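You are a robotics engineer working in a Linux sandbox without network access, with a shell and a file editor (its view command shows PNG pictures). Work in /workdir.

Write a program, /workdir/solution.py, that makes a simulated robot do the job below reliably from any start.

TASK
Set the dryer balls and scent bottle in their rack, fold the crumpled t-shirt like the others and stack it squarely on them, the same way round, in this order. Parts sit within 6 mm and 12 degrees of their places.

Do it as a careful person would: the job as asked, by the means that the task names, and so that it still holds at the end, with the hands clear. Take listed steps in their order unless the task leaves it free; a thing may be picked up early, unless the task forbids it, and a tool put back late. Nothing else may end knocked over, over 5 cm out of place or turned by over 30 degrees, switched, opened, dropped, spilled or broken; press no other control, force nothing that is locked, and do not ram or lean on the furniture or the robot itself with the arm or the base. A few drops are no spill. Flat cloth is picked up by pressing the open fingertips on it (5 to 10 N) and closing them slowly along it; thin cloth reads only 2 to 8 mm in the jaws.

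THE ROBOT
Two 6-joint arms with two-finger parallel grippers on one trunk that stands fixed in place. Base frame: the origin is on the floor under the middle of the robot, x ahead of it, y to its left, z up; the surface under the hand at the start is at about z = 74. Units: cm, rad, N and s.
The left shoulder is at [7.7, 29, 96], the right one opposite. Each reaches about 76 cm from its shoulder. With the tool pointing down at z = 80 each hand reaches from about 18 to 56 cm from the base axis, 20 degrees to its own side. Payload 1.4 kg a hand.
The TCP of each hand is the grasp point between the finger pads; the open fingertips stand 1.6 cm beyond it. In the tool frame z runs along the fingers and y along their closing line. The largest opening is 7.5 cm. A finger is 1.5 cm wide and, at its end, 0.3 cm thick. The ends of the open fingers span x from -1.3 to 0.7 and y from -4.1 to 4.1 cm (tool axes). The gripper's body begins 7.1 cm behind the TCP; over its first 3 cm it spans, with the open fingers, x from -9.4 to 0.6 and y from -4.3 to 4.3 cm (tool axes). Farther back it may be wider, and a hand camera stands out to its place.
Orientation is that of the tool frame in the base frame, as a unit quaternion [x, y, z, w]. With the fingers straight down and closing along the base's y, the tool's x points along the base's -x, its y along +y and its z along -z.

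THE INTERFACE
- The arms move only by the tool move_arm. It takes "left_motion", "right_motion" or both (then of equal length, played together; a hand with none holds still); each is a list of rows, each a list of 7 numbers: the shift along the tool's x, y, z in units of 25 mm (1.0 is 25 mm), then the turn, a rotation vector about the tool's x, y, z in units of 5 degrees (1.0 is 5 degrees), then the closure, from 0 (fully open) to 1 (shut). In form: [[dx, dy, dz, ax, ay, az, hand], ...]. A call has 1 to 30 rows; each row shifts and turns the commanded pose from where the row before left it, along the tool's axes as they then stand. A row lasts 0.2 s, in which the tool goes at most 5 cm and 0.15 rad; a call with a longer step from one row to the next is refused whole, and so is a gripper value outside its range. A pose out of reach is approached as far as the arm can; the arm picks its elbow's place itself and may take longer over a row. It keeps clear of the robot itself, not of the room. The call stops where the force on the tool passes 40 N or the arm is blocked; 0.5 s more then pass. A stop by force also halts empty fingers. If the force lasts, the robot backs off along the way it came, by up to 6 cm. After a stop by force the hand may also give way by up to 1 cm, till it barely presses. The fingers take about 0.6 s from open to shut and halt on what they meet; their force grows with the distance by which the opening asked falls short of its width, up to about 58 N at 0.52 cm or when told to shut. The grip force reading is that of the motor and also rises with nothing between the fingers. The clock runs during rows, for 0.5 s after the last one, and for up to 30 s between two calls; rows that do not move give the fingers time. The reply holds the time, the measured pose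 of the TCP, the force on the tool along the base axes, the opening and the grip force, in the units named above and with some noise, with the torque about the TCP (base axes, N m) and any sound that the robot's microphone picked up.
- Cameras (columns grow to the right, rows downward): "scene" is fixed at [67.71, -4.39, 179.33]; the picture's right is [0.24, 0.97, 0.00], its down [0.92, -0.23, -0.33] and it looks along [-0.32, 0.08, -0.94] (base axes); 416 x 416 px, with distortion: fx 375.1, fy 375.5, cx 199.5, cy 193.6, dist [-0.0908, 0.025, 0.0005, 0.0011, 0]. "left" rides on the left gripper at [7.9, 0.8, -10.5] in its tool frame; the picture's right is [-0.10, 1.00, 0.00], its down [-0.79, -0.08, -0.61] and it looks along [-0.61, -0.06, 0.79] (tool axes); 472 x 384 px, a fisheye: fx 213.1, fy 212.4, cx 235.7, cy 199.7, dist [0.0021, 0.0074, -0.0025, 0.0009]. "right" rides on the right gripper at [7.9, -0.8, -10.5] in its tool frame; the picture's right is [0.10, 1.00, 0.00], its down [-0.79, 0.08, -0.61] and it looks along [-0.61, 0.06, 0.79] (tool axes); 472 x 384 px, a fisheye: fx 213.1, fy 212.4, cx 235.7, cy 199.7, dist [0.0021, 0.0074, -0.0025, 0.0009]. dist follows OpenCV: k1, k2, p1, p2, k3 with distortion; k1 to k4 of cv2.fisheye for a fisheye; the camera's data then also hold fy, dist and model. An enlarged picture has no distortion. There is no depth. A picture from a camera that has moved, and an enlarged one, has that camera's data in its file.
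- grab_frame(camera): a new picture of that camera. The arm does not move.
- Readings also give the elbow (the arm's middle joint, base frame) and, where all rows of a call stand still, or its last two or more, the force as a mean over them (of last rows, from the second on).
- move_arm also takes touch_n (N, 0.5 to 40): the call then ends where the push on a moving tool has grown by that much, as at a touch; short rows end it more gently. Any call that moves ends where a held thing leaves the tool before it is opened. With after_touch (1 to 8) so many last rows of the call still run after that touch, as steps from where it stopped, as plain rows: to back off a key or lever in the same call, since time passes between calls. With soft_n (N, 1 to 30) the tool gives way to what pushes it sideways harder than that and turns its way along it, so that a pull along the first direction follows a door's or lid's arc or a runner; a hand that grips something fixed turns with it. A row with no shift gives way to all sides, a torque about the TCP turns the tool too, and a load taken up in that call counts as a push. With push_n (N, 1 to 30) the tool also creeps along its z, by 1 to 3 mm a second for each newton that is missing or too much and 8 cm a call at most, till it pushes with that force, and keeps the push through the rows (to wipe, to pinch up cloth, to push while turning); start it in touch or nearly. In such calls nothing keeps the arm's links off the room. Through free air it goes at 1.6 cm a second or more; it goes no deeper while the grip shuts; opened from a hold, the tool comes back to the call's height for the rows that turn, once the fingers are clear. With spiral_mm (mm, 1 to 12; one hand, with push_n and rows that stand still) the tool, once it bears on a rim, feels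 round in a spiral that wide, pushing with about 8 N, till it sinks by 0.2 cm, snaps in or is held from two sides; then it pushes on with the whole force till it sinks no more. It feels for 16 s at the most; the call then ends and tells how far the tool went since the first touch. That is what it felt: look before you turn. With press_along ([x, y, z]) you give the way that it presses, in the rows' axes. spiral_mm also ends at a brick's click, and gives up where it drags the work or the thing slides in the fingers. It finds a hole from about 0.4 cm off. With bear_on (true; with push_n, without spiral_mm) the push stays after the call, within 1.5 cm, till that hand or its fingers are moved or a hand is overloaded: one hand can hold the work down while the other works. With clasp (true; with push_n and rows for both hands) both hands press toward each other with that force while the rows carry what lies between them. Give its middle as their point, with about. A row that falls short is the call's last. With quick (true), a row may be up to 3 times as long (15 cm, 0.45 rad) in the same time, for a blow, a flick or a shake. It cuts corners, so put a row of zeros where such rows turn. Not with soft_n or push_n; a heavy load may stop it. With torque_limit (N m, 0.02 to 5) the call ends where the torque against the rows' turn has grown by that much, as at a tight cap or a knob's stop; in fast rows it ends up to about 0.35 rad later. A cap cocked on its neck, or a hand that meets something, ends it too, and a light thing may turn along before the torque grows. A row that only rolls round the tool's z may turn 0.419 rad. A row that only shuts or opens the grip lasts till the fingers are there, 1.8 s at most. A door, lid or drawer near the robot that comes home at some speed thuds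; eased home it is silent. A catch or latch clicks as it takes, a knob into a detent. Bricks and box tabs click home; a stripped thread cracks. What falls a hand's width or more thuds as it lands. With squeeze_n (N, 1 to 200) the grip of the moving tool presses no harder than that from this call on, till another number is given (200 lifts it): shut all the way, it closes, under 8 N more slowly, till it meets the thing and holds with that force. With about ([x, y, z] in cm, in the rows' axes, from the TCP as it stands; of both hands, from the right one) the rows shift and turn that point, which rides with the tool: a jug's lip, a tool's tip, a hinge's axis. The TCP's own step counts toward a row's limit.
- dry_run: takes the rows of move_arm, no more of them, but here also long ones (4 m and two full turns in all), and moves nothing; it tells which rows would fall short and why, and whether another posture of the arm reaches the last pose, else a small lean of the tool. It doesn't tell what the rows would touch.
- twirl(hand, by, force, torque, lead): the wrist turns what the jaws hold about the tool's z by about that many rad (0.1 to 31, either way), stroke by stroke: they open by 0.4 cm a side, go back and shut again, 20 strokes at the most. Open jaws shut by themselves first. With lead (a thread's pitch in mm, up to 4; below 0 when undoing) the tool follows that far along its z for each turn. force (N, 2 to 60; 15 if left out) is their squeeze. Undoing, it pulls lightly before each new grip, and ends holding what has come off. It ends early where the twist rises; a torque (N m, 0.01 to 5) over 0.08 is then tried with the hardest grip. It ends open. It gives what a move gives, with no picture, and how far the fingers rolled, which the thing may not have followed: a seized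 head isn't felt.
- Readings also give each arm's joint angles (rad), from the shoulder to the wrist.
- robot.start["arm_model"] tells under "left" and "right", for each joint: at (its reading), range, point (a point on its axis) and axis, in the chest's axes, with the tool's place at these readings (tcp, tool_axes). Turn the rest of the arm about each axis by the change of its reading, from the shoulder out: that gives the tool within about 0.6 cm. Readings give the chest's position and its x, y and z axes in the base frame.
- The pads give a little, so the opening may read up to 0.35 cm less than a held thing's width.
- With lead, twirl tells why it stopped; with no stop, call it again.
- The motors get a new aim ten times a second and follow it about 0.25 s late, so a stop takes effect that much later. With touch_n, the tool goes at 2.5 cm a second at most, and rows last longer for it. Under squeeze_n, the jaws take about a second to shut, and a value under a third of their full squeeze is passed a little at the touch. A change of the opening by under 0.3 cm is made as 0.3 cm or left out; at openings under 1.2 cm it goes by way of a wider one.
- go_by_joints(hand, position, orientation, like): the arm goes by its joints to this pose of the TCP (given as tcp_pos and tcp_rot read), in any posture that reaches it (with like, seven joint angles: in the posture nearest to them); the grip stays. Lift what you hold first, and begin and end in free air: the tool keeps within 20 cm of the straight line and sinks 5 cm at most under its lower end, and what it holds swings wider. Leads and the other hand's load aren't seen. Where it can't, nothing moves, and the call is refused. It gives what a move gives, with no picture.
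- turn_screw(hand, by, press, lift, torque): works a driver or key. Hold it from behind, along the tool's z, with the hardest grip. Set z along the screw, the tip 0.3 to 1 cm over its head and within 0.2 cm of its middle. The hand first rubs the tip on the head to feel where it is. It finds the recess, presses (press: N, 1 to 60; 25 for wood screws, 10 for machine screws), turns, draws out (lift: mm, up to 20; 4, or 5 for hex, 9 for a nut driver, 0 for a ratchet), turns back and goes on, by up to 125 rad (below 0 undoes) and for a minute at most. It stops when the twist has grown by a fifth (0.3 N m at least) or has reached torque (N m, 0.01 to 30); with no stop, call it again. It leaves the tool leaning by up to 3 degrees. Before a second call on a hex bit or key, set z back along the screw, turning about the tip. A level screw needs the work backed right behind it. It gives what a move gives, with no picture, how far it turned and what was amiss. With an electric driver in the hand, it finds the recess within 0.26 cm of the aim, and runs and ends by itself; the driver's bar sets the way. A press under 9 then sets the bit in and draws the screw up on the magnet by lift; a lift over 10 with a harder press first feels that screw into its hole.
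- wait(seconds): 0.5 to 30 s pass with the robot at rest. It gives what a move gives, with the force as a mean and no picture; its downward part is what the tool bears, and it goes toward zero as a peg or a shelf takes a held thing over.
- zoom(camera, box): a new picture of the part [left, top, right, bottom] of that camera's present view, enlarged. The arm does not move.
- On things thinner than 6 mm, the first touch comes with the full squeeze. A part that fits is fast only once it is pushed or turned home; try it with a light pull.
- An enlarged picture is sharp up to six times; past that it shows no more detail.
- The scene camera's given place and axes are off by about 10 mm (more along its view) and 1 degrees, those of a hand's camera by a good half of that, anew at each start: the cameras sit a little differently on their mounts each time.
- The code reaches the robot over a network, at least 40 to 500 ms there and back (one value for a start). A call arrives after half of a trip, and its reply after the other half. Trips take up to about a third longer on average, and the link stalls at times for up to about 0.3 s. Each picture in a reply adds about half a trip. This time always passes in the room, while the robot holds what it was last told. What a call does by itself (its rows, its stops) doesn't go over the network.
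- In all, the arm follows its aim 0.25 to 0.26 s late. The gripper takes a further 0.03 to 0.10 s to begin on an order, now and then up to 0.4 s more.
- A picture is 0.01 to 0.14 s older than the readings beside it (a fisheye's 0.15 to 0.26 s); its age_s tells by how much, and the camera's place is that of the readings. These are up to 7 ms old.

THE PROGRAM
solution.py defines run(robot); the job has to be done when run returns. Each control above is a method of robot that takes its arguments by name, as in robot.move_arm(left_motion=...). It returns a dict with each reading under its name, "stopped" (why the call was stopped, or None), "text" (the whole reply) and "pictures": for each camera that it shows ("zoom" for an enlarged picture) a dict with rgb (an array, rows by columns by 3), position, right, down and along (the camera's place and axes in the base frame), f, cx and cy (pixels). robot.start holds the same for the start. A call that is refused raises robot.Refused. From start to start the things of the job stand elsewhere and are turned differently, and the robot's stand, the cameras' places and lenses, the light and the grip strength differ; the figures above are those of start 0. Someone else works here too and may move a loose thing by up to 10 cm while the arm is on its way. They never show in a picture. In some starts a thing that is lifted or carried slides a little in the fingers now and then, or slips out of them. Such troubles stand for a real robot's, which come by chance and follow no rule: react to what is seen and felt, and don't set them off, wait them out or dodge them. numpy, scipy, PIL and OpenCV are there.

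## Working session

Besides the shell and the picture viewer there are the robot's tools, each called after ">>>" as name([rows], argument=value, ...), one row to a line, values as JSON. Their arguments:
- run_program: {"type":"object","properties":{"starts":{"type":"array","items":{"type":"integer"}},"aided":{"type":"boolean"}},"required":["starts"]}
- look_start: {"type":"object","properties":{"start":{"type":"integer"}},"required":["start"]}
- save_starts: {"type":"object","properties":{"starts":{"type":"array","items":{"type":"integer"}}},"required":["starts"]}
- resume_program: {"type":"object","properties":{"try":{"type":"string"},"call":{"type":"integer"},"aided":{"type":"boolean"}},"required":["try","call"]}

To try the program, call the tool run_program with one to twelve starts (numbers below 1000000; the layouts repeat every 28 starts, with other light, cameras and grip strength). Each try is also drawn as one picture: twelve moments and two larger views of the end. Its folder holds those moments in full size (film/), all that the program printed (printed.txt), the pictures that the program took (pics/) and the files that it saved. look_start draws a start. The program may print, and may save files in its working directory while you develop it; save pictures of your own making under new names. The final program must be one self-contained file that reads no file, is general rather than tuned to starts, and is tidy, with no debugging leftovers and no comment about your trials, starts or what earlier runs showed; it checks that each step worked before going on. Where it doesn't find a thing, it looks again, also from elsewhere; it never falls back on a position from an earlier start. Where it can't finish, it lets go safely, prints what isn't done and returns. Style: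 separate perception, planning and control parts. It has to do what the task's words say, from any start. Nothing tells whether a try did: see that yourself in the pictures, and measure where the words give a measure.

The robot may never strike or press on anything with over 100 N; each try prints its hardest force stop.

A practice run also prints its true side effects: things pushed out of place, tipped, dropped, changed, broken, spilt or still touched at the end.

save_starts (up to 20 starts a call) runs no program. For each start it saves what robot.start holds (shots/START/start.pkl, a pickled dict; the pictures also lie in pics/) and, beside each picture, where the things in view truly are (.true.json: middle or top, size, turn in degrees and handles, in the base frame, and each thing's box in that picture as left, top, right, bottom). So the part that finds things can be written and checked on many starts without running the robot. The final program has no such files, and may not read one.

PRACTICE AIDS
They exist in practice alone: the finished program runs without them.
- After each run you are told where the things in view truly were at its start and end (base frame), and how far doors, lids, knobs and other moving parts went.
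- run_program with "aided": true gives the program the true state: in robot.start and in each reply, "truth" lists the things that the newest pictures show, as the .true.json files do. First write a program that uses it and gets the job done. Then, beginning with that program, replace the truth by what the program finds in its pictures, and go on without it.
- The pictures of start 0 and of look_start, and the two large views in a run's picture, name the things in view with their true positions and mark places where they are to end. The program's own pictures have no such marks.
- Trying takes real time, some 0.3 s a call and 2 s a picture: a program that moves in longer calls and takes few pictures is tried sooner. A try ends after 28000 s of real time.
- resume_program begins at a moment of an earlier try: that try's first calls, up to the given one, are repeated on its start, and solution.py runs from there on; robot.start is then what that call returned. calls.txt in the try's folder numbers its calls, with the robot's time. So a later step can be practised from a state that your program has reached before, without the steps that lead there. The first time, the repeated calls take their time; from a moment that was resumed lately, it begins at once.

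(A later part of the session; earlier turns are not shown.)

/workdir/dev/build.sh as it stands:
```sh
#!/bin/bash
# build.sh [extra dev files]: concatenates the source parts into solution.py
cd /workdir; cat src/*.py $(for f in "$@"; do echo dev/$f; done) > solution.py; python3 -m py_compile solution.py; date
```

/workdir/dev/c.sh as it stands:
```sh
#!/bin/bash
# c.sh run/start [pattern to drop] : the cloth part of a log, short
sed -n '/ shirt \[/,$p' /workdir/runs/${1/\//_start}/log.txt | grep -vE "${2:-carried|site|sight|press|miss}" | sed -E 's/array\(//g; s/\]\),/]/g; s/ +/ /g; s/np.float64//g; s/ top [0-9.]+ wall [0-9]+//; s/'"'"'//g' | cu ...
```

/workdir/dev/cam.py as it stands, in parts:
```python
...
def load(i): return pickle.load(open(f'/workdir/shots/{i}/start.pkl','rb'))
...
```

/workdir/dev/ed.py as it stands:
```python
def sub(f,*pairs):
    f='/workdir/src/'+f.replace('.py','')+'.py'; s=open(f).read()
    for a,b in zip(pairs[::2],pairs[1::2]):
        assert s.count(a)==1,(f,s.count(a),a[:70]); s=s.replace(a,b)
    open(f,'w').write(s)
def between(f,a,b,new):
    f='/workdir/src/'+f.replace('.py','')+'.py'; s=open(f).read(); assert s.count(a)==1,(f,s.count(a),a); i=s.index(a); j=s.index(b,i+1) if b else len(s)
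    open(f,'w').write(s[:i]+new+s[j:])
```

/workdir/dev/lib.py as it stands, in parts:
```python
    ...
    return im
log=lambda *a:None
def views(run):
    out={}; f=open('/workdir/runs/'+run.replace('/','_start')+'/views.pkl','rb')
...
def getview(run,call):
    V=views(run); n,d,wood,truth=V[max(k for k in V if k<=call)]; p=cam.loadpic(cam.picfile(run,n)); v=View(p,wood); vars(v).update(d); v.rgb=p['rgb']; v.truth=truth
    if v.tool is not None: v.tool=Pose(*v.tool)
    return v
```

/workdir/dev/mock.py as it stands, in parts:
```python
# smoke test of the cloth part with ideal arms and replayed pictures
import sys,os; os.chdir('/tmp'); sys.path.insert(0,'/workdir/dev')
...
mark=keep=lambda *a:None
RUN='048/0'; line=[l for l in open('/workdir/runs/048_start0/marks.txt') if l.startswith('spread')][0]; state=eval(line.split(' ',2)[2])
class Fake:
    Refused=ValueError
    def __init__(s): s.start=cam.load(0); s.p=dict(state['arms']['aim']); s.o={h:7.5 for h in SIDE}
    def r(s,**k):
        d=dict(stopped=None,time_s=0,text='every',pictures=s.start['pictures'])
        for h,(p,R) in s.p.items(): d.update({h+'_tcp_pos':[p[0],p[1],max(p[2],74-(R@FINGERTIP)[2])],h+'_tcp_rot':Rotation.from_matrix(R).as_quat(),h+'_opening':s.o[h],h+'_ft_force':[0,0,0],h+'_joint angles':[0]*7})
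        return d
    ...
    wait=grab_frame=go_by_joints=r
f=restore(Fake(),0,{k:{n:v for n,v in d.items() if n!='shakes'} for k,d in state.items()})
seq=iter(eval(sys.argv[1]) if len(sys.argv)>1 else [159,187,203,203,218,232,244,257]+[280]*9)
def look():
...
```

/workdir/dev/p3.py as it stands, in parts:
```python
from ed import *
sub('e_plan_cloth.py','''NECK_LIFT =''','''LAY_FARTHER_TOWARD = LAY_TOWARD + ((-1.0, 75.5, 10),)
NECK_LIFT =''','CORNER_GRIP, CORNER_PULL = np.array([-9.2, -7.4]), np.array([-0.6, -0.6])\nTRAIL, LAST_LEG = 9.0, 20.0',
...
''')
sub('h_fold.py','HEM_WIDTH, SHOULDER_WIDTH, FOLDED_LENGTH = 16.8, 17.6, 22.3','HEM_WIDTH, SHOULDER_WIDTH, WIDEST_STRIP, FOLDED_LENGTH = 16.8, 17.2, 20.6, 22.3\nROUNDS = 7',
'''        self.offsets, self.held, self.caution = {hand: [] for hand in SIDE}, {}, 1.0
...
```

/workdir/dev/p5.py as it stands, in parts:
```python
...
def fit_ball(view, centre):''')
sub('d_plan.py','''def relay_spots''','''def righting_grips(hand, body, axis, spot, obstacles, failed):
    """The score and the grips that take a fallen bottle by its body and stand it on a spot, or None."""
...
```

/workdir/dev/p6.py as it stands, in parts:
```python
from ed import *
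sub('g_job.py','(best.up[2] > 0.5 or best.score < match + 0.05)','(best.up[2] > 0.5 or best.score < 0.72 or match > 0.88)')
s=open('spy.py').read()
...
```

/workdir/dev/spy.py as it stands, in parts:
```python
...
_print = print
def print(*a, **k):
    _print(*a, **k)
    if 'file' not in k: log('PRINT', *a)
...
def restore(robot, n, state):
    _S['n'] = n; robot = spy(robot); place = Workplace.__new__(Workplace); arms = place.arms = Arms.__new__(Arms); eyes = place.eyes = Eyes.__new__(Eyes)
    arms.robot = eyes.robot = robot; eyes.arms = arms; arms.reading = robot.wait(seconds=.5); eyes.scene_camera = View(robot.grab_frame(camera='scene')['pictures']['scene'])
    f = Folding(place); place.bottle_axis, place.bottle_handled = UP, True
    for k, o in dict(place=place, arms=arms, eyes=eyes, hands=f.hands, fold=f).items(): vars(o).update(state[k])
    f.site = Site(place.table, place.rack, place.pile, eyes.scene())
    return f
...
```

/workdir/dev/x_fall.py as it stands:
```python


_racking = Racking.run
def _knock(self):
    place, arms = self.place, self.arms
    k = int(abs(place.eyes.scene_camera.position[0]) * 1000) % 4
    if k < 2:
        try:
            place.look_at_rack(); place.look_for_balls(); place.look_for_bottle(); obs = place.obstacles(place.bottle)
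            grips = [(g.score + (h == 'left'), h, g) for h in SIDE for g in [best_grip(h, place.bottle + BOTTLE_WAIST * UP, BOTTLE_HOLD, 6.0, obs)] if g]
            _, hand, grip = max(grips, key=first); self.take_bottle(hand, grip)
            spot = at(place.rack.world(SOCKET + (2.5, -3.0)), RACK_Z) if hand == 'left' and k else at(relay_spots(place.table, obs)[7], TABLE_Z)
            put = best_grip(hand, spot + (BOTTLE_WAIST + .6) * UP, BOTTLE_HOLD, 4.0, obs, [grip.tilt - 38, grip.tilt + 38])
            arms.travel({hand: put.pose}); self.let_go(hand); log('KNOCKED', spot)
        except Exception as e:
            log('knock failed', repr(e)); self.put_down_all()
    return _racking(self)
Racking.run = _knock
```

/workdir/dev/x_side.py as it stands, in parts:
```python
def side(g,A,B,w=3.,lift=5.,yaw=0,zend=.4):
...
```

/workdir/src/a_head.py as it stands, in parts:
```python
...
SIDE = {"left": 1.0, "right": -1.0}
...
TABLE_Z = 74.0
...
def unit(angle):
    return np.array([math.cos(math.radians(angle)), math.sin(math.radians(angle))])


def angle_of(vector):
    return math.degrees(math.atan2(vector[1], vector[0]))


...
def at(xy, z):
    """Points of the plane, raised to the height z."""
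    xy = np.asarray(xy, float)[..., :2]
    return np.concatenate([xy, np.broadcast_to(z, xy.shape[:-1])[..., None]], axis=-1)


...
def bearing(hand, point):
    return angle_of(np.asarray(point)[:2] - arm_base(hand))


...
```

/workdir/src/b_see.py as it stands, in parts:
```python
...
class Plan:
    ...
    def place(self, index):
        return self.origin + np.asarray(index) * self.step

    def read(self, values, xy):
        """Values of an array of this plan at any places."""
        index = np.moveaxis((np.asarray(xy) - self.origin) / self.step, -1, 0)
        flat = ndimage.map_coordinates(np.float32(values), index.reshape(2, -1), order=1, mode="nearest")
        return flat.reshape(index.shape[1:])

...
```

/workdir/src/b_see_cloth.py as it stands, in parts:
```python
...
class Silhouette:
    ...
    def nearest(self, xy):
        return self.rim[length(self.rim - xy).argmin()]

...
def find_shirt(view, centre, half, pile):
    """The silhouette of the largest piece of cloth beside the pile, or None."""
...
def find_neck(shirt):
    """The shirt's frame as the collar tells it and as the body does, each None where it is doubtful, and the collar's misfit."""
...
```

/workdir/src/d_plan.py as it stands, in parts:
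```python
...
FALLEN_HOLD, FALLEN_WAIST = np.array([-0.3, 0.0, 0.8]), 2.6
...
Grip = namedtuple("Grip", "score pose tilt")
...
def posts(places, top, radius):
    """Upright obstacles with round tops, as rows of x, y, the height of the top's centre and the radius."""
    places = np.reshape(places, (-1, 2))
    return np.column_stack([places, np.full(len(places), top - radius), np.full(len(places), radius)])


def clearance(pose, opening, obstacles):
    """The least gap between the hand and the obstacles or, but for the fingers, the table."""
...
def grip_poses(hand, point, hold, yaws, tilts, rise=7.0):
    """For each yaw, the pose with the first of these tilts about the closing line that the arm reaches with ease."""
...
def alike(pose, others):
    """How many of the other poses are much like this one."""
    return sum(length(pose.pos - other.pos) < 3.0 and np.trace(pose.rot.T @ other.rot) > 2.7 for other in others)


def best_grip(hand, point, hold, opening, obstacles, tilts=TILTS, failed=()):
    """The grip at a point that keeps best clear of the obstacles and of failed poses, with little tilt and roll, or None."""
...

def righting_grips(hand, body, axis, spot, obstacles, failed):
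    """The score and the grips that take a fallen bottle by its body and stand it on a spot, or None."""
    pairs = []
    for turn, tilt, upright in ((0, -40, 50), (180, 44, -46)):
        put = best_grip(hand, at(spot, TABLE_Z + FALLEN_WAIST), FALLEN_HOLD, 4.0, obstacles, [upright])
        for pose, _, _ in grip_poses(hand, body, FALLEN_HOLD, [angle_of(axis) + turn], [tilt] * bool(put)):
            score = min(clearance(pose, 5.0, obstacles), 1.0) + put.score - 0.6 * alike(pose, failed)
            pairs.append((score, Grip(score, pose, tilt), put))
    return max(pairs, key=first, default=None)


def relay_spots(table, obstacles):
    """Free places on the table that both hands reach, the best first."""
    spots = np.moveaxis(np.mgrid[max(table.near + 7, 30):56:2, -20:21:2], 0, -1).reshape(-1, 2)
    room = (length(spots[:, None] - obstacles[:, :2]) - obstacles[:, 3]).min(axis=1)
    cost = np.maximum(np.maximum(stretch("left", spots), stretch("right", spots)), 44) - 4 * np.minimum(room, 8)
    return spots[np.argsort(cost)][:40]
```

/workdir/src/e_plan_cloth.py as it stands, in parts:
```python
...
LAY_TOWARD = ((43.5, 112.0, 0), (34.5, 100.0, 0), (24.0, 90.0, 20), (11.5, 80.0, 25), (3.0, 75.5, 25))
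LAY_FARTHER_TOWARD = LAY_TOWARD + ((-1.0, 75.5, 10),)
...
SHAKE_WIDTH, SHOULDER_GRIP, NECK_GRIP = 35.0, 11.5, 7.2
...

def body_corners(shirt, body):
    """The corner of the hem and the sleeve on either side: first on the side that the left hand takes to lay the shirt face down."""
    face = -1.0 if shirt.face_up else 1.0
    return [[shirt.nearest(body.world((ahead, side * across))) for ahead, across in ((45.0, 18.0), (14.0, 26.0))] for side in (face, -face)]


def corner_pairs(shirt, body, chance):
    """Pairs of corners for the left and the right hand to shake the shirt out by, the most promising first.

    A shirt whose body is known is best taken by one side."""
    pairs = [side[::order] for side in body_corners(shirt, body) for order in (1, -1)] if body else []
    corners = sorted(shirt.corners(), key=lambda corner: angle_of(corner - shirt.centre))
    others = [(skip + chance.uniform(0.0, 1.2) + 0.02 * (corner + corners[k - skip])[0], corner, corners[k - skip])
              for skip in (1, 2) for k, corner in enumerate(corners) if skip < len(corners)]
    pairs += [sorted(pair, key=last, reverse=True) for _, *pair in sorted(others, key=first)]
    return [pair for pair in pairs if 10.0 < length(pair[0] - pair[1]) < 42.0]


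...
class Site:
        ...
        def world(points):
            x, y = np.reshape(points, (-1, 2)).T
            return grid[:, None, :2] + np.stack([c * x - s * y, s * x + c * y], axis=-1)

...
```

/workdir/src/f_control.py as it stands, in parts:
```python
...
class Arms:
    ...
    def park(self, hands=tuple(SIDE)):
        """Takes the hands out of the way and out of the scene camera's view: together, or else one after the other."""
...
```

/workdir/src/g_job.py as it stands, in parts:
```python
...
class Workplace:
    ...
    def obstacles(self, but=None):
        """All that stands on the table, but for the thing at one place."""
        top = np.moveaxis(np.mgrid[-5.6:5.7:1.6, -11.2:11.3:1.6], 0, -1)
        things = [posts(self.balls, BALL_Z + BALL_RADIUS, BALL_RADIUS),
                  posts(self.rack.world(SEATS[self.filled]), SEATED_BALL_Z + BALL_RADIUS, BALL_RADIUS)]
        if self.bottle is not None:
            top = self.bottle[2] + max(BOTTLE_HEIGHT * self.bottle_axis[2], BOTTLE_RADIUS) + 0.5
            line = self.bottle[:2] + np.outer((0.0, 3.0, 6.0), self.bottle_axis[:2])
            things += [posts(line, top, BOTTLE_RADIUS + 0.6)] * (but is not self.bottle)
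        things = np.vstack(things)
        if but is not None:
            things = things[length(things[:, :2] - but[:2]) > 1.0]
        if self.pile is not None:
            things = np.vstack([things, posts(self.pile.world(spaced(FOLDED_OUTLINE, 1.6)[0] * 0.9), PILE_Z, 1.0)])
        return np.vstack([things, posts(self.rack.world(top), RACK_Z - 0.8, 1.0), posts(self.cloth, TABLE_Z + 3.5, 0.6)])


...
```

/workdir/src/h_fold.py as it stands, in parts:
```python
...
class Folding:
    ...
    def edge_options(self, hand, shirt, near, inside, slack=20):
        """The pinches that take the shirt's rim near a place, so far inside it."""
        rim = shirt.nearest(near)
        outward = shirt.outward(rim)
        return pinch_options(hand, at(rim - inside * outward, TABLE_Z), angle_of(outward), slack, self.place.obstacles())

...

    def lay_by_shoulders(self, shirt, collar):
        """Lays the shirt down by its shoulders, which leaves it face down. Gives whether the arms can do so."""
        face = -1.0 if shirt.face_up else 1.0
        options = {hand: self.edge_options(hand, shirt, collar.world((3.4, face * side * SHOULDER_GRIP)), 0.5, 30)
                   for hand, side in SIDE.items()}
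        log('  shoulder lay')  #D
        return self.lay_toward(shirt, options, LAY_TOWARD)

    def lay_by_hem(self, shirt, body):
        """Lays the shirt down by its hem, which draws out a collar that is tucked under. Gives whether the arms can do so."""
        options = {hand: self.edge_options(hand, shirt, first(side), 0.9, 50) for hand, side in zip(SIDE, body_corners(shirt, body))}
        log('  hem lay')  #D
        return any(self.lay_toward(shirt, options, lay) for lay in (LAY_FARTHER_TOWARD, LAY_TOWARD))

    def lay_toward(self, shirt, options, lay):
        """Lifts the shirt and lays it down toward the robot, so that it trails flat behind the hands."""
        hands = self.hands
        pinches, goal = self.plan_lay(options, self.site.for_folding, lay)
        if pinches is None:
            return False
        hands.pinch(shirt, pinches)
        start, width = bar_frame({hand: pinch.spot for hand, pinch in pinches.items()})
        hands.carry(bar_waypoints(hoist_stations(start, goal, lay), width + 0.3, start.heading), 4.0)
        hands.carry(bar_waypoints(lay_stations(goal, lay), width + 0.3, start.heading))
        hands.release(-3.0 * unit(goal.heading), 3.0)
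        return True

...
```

```bash
cd /workdir/dev; python - <<'EOF'
from ed import *
sub('g_job.py','            top = self.bottle[2] + max','            height = self.bottle[2] + max','posts(line, top, ','posts(line, height, ')
import cam
print({i:int(round(abs(cam.load(i)['pictures']['scene']['position'][0])*100))%4 for i in (0,1,3,5,22,7,9,13,16,17,19,24)})
EOF
sed -i 's/int(abs(place.eyes.scene_camera.position\[0\]) \* 1000) % 4/int(round(abs(place.eyes.scene_camera.position[0]) * 100)) % 4/' x_fall.py
python mock.py '[159,187,203,203,218,232,244,257]+[280]*9' 2>&1 | grep -vE 'carried|press|LOOK|shut' | cut -c1-170 | tail -40
```

```text
{0: 3, 1: 3, 3: 2, 5: 2, 22: 2, 7: 0, 9: 1, 13: 3, 16: 1, 17: 3, 19: 2, 24: 0}
 18   0.0   shoulder lay
 19   0.0    gap 7.7 margin 1.3
 19   0.0   pinch {'left': (array([51.8,  9.4]), 7, 12, 0.9), 'right': (array([33.3, -3.4]), 65, 24, 0.8)}
 29   0.0 shirt [48.8 -4.5] area 1332 collar [26.7 -7.5] 7 0.11 body [26.9 -7.4] 7 0.36 False 
 29   0.0    suits 0.7 0.8
 29   0.0    flat? hem [43.4 42.7 43.1 43.5 44.5] sides [15.7 15.9 15.9 15.9 15.7 15.7 14.8 15. ] area 1332
 29   0.0 strip [26.8 -7.5] [-15.6 -17.7 -17.4 -15.6 -15.8 -15.7 -14.7] [15.7 17.3 18.  15.7 15.9 15.7 15. ] 
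 30   0.0   pinch {'left': (array([63.4, 11.7]), 7, 31, 0.6)}
 37   0.0    crease 8.4 held [38.8  4.1] [] []
 38   0.0    crease 8.4 held [38.8  2.6] [] []
 40   0.0 strip [27.2 -6.7] [-16.  -18.3 -17.8 -15.9 -16.1 -15.8 -14.7] [13.5 16.3 15.8 11.8 10.5  9.3  8.3] 
 41   0.0   pinch {'right': (array([ 66.1, -16.8]), 6, 38, 0.5)}
 48   0.0    crease -8.0 held [37.5 -3.1] [] []
 49   0.0    crease -8.0 held [37.5 -1.6] [] []
 51   0.0 strip [27.3 -6.8] [-15.2 -18.  -17.4 -13.1 -12.  -11.1 -10. ] [13.8 16.4 16.  11.9 10.5  9.3  8.6] 
 52   0.0   pinch {'left': (array([39.3, 10.2]), 6, 0, 1.0)}
 58   0.0    crease 8.6 held [13.9  3.2] [ 6  8 10 12 14 16 18 20] [9.  9.2 9.2 9.2 8.9 8.9 8.9 8.8]
 59   0.0    crease 8.6 held [14.1  2.5] [ 6  8 10 12 14 16 18 20] [9.  9.2 9.2 9.2 8.9 8.9 8.9 8.8]
 60   0.0    crease 8.6 held [14.3  1.8] [ 6  8 10 12 14 16 18 20] [9.  9.2 9.2 9.2 8.9 8.9 8.9 8.8]
 61   0.0    crease 8.6 held [14.5  1.1] [ 6  8 10 12 14 16 18 20] [9.  9.2 9.2 9.2 8.9 8.9 8.9 8.8]
 63   0.0 strip [27.4 -6.9] [-15.4 -17.9 -17.5 -13.  -12.  -11.1 -10. ] [7.5 8.3 8.6 9.4 9.4 8.9 8.6] 
 64   0.0   pinch {'right': (array([ 42.7, -22.2]), 6, 0, 1.0)}
 70   0.0    crease -8.8 held [13.4 -2.2] [ 6  8 10 12 14 16 18 20] [-9.  -9.3 -9.1 -9.1 -9.2 -9.2 -9.4 -9.7]
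 71   0.0    crease -8.8 held [13.1 -1.4] [ 6  8 10 12 14 16 18 20] [-9.  -9.3 -9.1 -9.1 -9.2 -9.2 -9.4 -9.7]
 72   0.0    crease -8.8 held [12.7 -0.7] [ 6  8 10 12 14 16 18 20] [-9.  -9.3 -9.1 -9.1 -9.2 -9.2 -9.4 -9.7]
 73   0.0    crease -8.8 held [12.3  0. ] [ 6  8 10 12 14 16 18 20] [-9.  -9.3 -9.1 -9.1 -9.2 -9.2 -9.4 -9.7]
 75   0.0 strip [27.4 -6.9] [-7.7 -7.9 -8.1 -8.5 -9.  -9.4 -9.5] [7.5 8.3 8.6 9.4 9.4 9.  8.6] 
 75   0.0    width -9.7 9.5
 76   0.0    gap 4.5 margin 1.3
 76   0.0    half [27.4 -6.8] 6.6 strip 43.8 {'left': array([28.4,  0.5, 74. ]), 'right': array([ 30.3, -13.8,  74. ])}
 79   0.0   pinch {'left': (array([28.4,  0.5]), 266, 24, 0.8), 'right': (array([ 30.3, -13.8]), 276, -24, 0.6)}
 86   0.0    hem 32.1 aside -0.5 
 89   0.0 package [53.5 -4.2] 9.6 size [22.2 20.8] fill 0.88 
 89   0.0    grip [-8.7 -7.8]
 89   0.0    direction 24
 90   0.0   pinch {'right': (array([ 46.2, -13.3]), -38, 0, 0.9)}
 99   0.0 held 
102   0.0 over 
103   0.0 end 
[] 9.999746322631836
```

```bash
cd /workdir/dev; cat > t38.py <<'EOF'
import sys
src=open('/workdir/dev/mock.py').read().split('seq=iter')[0]
for RUNX,ns in (('054/1',(518,546,573)),('054/3',(569,611,666)),('054/5',(551,629,648)),('054/0',(375,))):
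    exec(src.replace("RUN='048/0'","RUN=%r"%RUNX).replace('048_start0',RUNX.replace('/','_start')).replace('cam.load(0)','cam.load(%s)'%RUNX[4:]).replace("f=restore(","log=lambda *a:None\nf=restore("))
    f.hands.sight=lambda h,s,spot:spot; f.hands.miss=lambda *a:np.zeros(3); f.hands.offsets={h:[] for h in SIDE}
    log=lambda *a: _print('     ',*a) if a[0].strip()[:4] in ('pinc','gap ','pass') else None
    for n in ns:
        shirt=find_shirt(getview(RUN,n),(48,-8),45,f.place.pile); collar,body,m=find_neck(shirt); f.arms.park()
        t=time.time()
        try: r=f.lay_by_shoulders(shirt,collar) if collar and m<.2 else body and f.lay_by_hem(shirt,body)
        except Trouble as e: r=e
        _print(RUN,n,shirt.face_up,body and (body.origin,int(body.heading)),r,'%.1fs'%(time.time()-t))
for body,h in (((42,29,75.2),160),((51,33,77),2),((45,-20,75.2),90),((30,5,75.2),-100),((62,0,75.2),-60),((60,20,75.2),180)):
    R=[(righting_grips(hand,np.array(body),at(unit(h),0.),np.array(s),np.zeros((0,4)),[]),hand) for hand in SIDE for s in ((38.,6.),(44.,0.))]
    _print(body,h,[(hand,round(r[0],1),r[1].tilt) for r,hand in R if r])
EOF
python t38.py 2>&1 | cut -c1-170
```

```text
054/1 518 False (array([45.6, 10. ]), 283) False 0.0s
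         gap 10.6 margin 1.7
        pinch {'left': (array([65.3, 19.6]), -15, 31, -1.9), 'right': (array([ 68.1, -11.4]), 30, 44, -0.3)}
054/1 546 False (array([26.8, -0.6]), 365) True 0.2s
         gap 10.5 margin 1.7
        pinch {'left': (array([67. , 17.4]), -13, 38, -1.0), 'right': (array([ 68.1, -11.2]), 31, 44, -0.3)}
054/1 573 False (array([29.4, -0.8]), 4) True 0.2s
Traceback (most recent call last):
  File "/workdir/dev/t38.py", line 12, in <module>
    _print(RUN,n,shirt.face_up,body and (body.origin,int(body.heading)),r,'%.1fs'%(time.time()-t))
    ~~~~~~^^^^^^^^^^^^^^^^^^^^^^^^^^^^^^^^^^^^^^^^^^^^^^^^^^^^^^^^^^^^^^^^^^^^^^^^^^^^^^^^^^^^^^^^
  File "<string>", line 21, in print
  File "<string>", line 21, in print
  File "<string>", line 21, in print
  [Previous line repeated 996 more times]
RecursionError: maximum recursion depth exceeded
```

```bash
cd /workdir/dev; sed -i 's/_print(/P(/g; s/^import sys$/import sys\nP=print/' t38.py; sed -i "s/^for RUNX,ns in (.*$/for RUNX,ns in (('054\/3',(569,611,666)),('054\/5',(551,629,648)),('054\/0',(375,))):/; s/^    exec(src/    print=P; exec(src/" t38.py; python t38.py 2>&1 | cut -c1-170
```

```text
054/3 569 False (array([30.4, -6.2]), 8) False 0.0s
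054/3 611 False None None 0.0s
054/3 666 False None None 0.0s
054/5 551 False (array([ 32.3, -42.3]), 35) False 0.0s
054/5 629 False (array([ 30. , -34.8]), 380) False 0.0s
054/5 648 False (array([ 31. , -40.1]), 31) False 0.0s
054/0 375 True (array([ 44.6, -29.8]), 79) False 0.0s
(42, 29, 75.2) 160 [('left', np.float64(1.4), 44), ('left', np.float64(1.4), 44)]
(51, 33, 77) 2 []
(45, -20, 75.2) 90 [('right', np.float64(1.5), -40), ('right', np.float64(1.5), -40)]
(30, 5, 75.2) -100 [('right', np.float64(1.4), 44), ('right', np.float64(1.4), 44)]
(62, 0, 75.2) -60 []
(60, 20, 75.2) 180 [('left', np.float64(1.4), 44), ('left', np.float64(1.4), 44)]
```

```bash
cd /workdir/dev; cat > p7.py <<'EOF'
from ed import *
between('d_plan.py','def righting_grips','def relay_spots','''def righting_grips(hand, body, axis, spot, obstacles, failed):
    """The score and the grips that take a fallen bottle by its body and stand it on a spot, or else lay it there crosswise, or None."""
    pairs, crosswise = [], bearing(hand, spot) + np.array([90.0, -90.0])
    for turn, tilt, upright in ((0, -40, 50), (180, 44, -46), *itertools.product((0, 180), (0, 24, -24, 40), [None])):
        if upright:
            put = best_grip(hand, at(spot, TABLE_Z + FALLEN_WAIST), FALLEN_HOLD, 4.0, obstacles, [upright])
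        else:
            poses = grip_poses(hand, at(spot, TABLE_Z + 2.0), FALLEN_HOLD, crosswise, [tilt])
            put = next((Grip(min(clearance(pose, 5.0, obstacles), 1.0) - 2.0, pose, tilt) for pose, _, _ in poses), None)
        for pose, _, _ in grip_poses(hand, body, FALLEN_HOLD, [angle_of(axis) + turn], [tilt] * bool(put)):
            score = min(clearance(pose, 5.0, obstacles), 1.0) + put.score - 0.6 * alike(pose, failed)
            pairs.append((score, Grip(score, pose, tilt), put))
    return max(pairs, key=first, default=None)


''')
between('e_plan_cloth.py','def body_corners','def corner_pairs','''def body_spots(shirt, body, ahead, across):
    """The places of the rim nearest to a point of the body and to its mirror image.

    The first is on the side that the left hand takes to lay the shirt face down."""
    face = -1.0 if shirt.face_up else 1.0
    return [shirt.nearest(body.world((ahead, side * across))) for side in (face, -face)]


''')
sub('e_plan_cloth.py','''    pairs = [side[::order] for side in body_corners(shirt, body) for order in (1, -1)] if body else []
''','''    sides = zip(body_spots(shirt, body, 45.0, 18.0), body_spots(shirt, body, 14.0, 26.0)) if body else []
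    pairs = [side[::order] for side in sides for order in (1, -1)]
''')
between('h_fold.py','    def lay_by_shoulders','    def lay_toward','''    def lay_by_shoulders(self, shirt, collar):
        """Lays the shirt down by its shoulders, which leaves it face down. Gives whether the arms can do so."""
        options = {hand: self.edge_options(hand, shirt, spot, 0.5, 30) for hand, spot in zip(SIDE, body_spots(shirt, collar, 3.4, SHOULDER_GRIP))}
        log('  shoulder lay')  #D
        return self.lay_toward(shirt, options, LAY_TOWARD)

    def lay_by_hem(self, shirt, body):
        """Lays the shirt down by its hem, which draws out a collar that is tucked under. Gives whether the arms can do so."""
        log('  hem lay')  #D
        for ahead, lay in ((45.0, LAY_FARTHER_TOWARD), (36.5, LAY_FARTHER_TOWARD), (36.5, LAY_TOWARD), (32.0, LAY_TOWARD)):
            options = {hand: self.edge_options(hand, shirt, spot, 0.9, 50) for hand, spot in zip(SIDE, body_spots(shirt, body, ahead, 18.0))}
            if self.lay_toward(shirt, options, lay):
                return True
        return False

''')
EOF
python p7.py; sed -i "s/P(RUN,n,shirt.face_up,/P(RUN,n,'%.2f'%m,collar and int(collar.heading),shirt.face_up,/" t38.py; python t38.py 2>&1 | cut -c1-170
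```

```text
         gap 15.0 margin 1.7
        pinch {'left': (array([65.2, 13.2]), 11, 38, 0.5), 'right': (array([ 68.4, -15.2]), 8, 38, 0.5)}
054/3 569 0.43 None False (array([30.4, -6.2]), 8) True 0.5s
054/3 611 0.61 None False None None 0.0s
054/3 666 0.60 None False None None 0.0s
054/5 551 0.43 None False (array([ 32.3, -42.3]), 35) False 3.0s
054/5 629 0.53 None False (array([ 30. , -34.8]), 380) False 1.5s
054/5 648 0.48 None False (array([ 31. , -40.1]), 31) False 4.0s
054/0 375 0.12 80 True (array([ 44.6, -29.8]), 79) False 0.1s
(42, 29, 75.2) 160 [('left', np.float64(1.4), 44), ('left', np.float64(1.4), 44)]
(51, 33, 77) 2 [('left', 0.0, 0), ('left', 0.0, 0)]
(45, -20, 75.2) 90 [('right', np.float64(1.5), -40), ('right', np.float64(1.5), -40)]
(30, 5, 75.2) -100 [('left', 0.0, 0), ('left', 0.0, 0), ('right', np.float64(1.4), 44), ('right', np.float64(1.4), 44)]
(62, 0, 75.2) -60 []
(60, 20, 75.2) 180 [('left', np.float64(1.4), 44), ('left', np.float64(1.4), 44)]
```

```bash
cd /workdir/dev; ./c.sh 054/0 'carried|site|sight|press|miss' 200 | awk '$1>=375 && $1<=389'; cat > t39.py <<'EOF'
P=print
src=open('/workdir/dev/mock.py').read().split('seq=iter')[0]; RUNX='054/0'
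exec(src.replace("RUN='048/0'","RUN=%r"%RUNX).replace('048_start0',RUNX.replace('/','_start')).replace("f=restore(","log=lambda *a:None\nf=restore("))
shirt=find_shirt(getview(RUN,375),(48,-8),45,f.place.pile); collar,body,m=find_neck(shirt); f.arms.park()
options = {hand: f.edge_options(hand, shirt, spot, 0.5, 30) for hand, spot in zip(SIDE, body_spots(shirt, collar, 3.4, SHOULDER_GRIP))}
P({h:(len(o),o and o[0].spot) for h,o in options.items()}, body_spots(shirt, collar, 3.4, SHOULDER_GRIP))
EOF
python t39.py
```

```text
375 519.5 shirt [49.5 -8.5] area 1328 collar [ 43.9 -29.8] 81 0.11 body [ 44.8 -29.8] 80 0.50 True TRUE c [49.3 -9.9 74.5] open 0.86 neck [ 44.9 -28.8 74.2]
376 519.5 dry 0.5 left hand would fall short: row 5, 15, 17, 18 (row 5: the arm would meet the other arm; short by 5.8
377 519.5 dry -0.2 left hand would fall short: row 5, 17, 18 (row 5: the arm would meet the other arm; short by 5.0 cm 
378 519.5 dry 1.4 left hand would fall short: row 5, 15, 17, 18 (row 5: the arm would meet the other arm; short by 5.7
379 519.5 dry 0.4 left hand would fall short: row 5, 15, 16 (row 5: the arm would meet the other arm; short by 6.3 cm 
380 519.5 dry -0.8 left hand would fall short: row 5, 17, 18 (row 5: the arm would meet the other arm; short by 6.6 cm 
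381 519.5 dry -0.7 left hand would fall short: row 5, 17, 18 (row 5: the arm would meet the other arm; short by 5.0 cm 
382 519.5 dry 0.5 left hand would fall short: row 5, 15, 17, 18 (row 5: the arm would meet the other arm; short by 4.9
383 519.5 gap -0.2 margin 3.0
383 519.5 pinch {left: ([66.5, 9.6] -41, 44, -0.1), right: ([37.5, 12.7] 15, 31, 0.6)}
384 528.5 !! SHORT {left hand out of reach, approached as far as the arm can: row 22 (row 22: the arm would meet the other arm; short by 1.8 cm and 0.035 rad), right hand out of reach, approached as f
384 528.5 PRINT Spreading the shirt: the arm fell short of a pose.
389 535.6 shirt [49.5 -8.5] area 1329 collar [ 43.9 -29.8] 81 0.11 body [ 44.6 -29.8] 80 0.51 True TRUE c [49.3 -9.9 74.5] open 0.86 neck [ 44.9 -28.8 74.2]
{'left': (0, []), 'right': (78, array([ 33.5, -24.1,  74. ]))} [array([ 55.8, -27.6]), array([ 33.2, -24.5])]
```

```bash
cd /workdir/dev; python mock.py 2>&1 | tail -2; ./build.sh spy.py x_fall.py
```

```text
103   0.0 end 
[] 8.812895774841309
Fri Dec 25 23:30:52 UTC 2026
```

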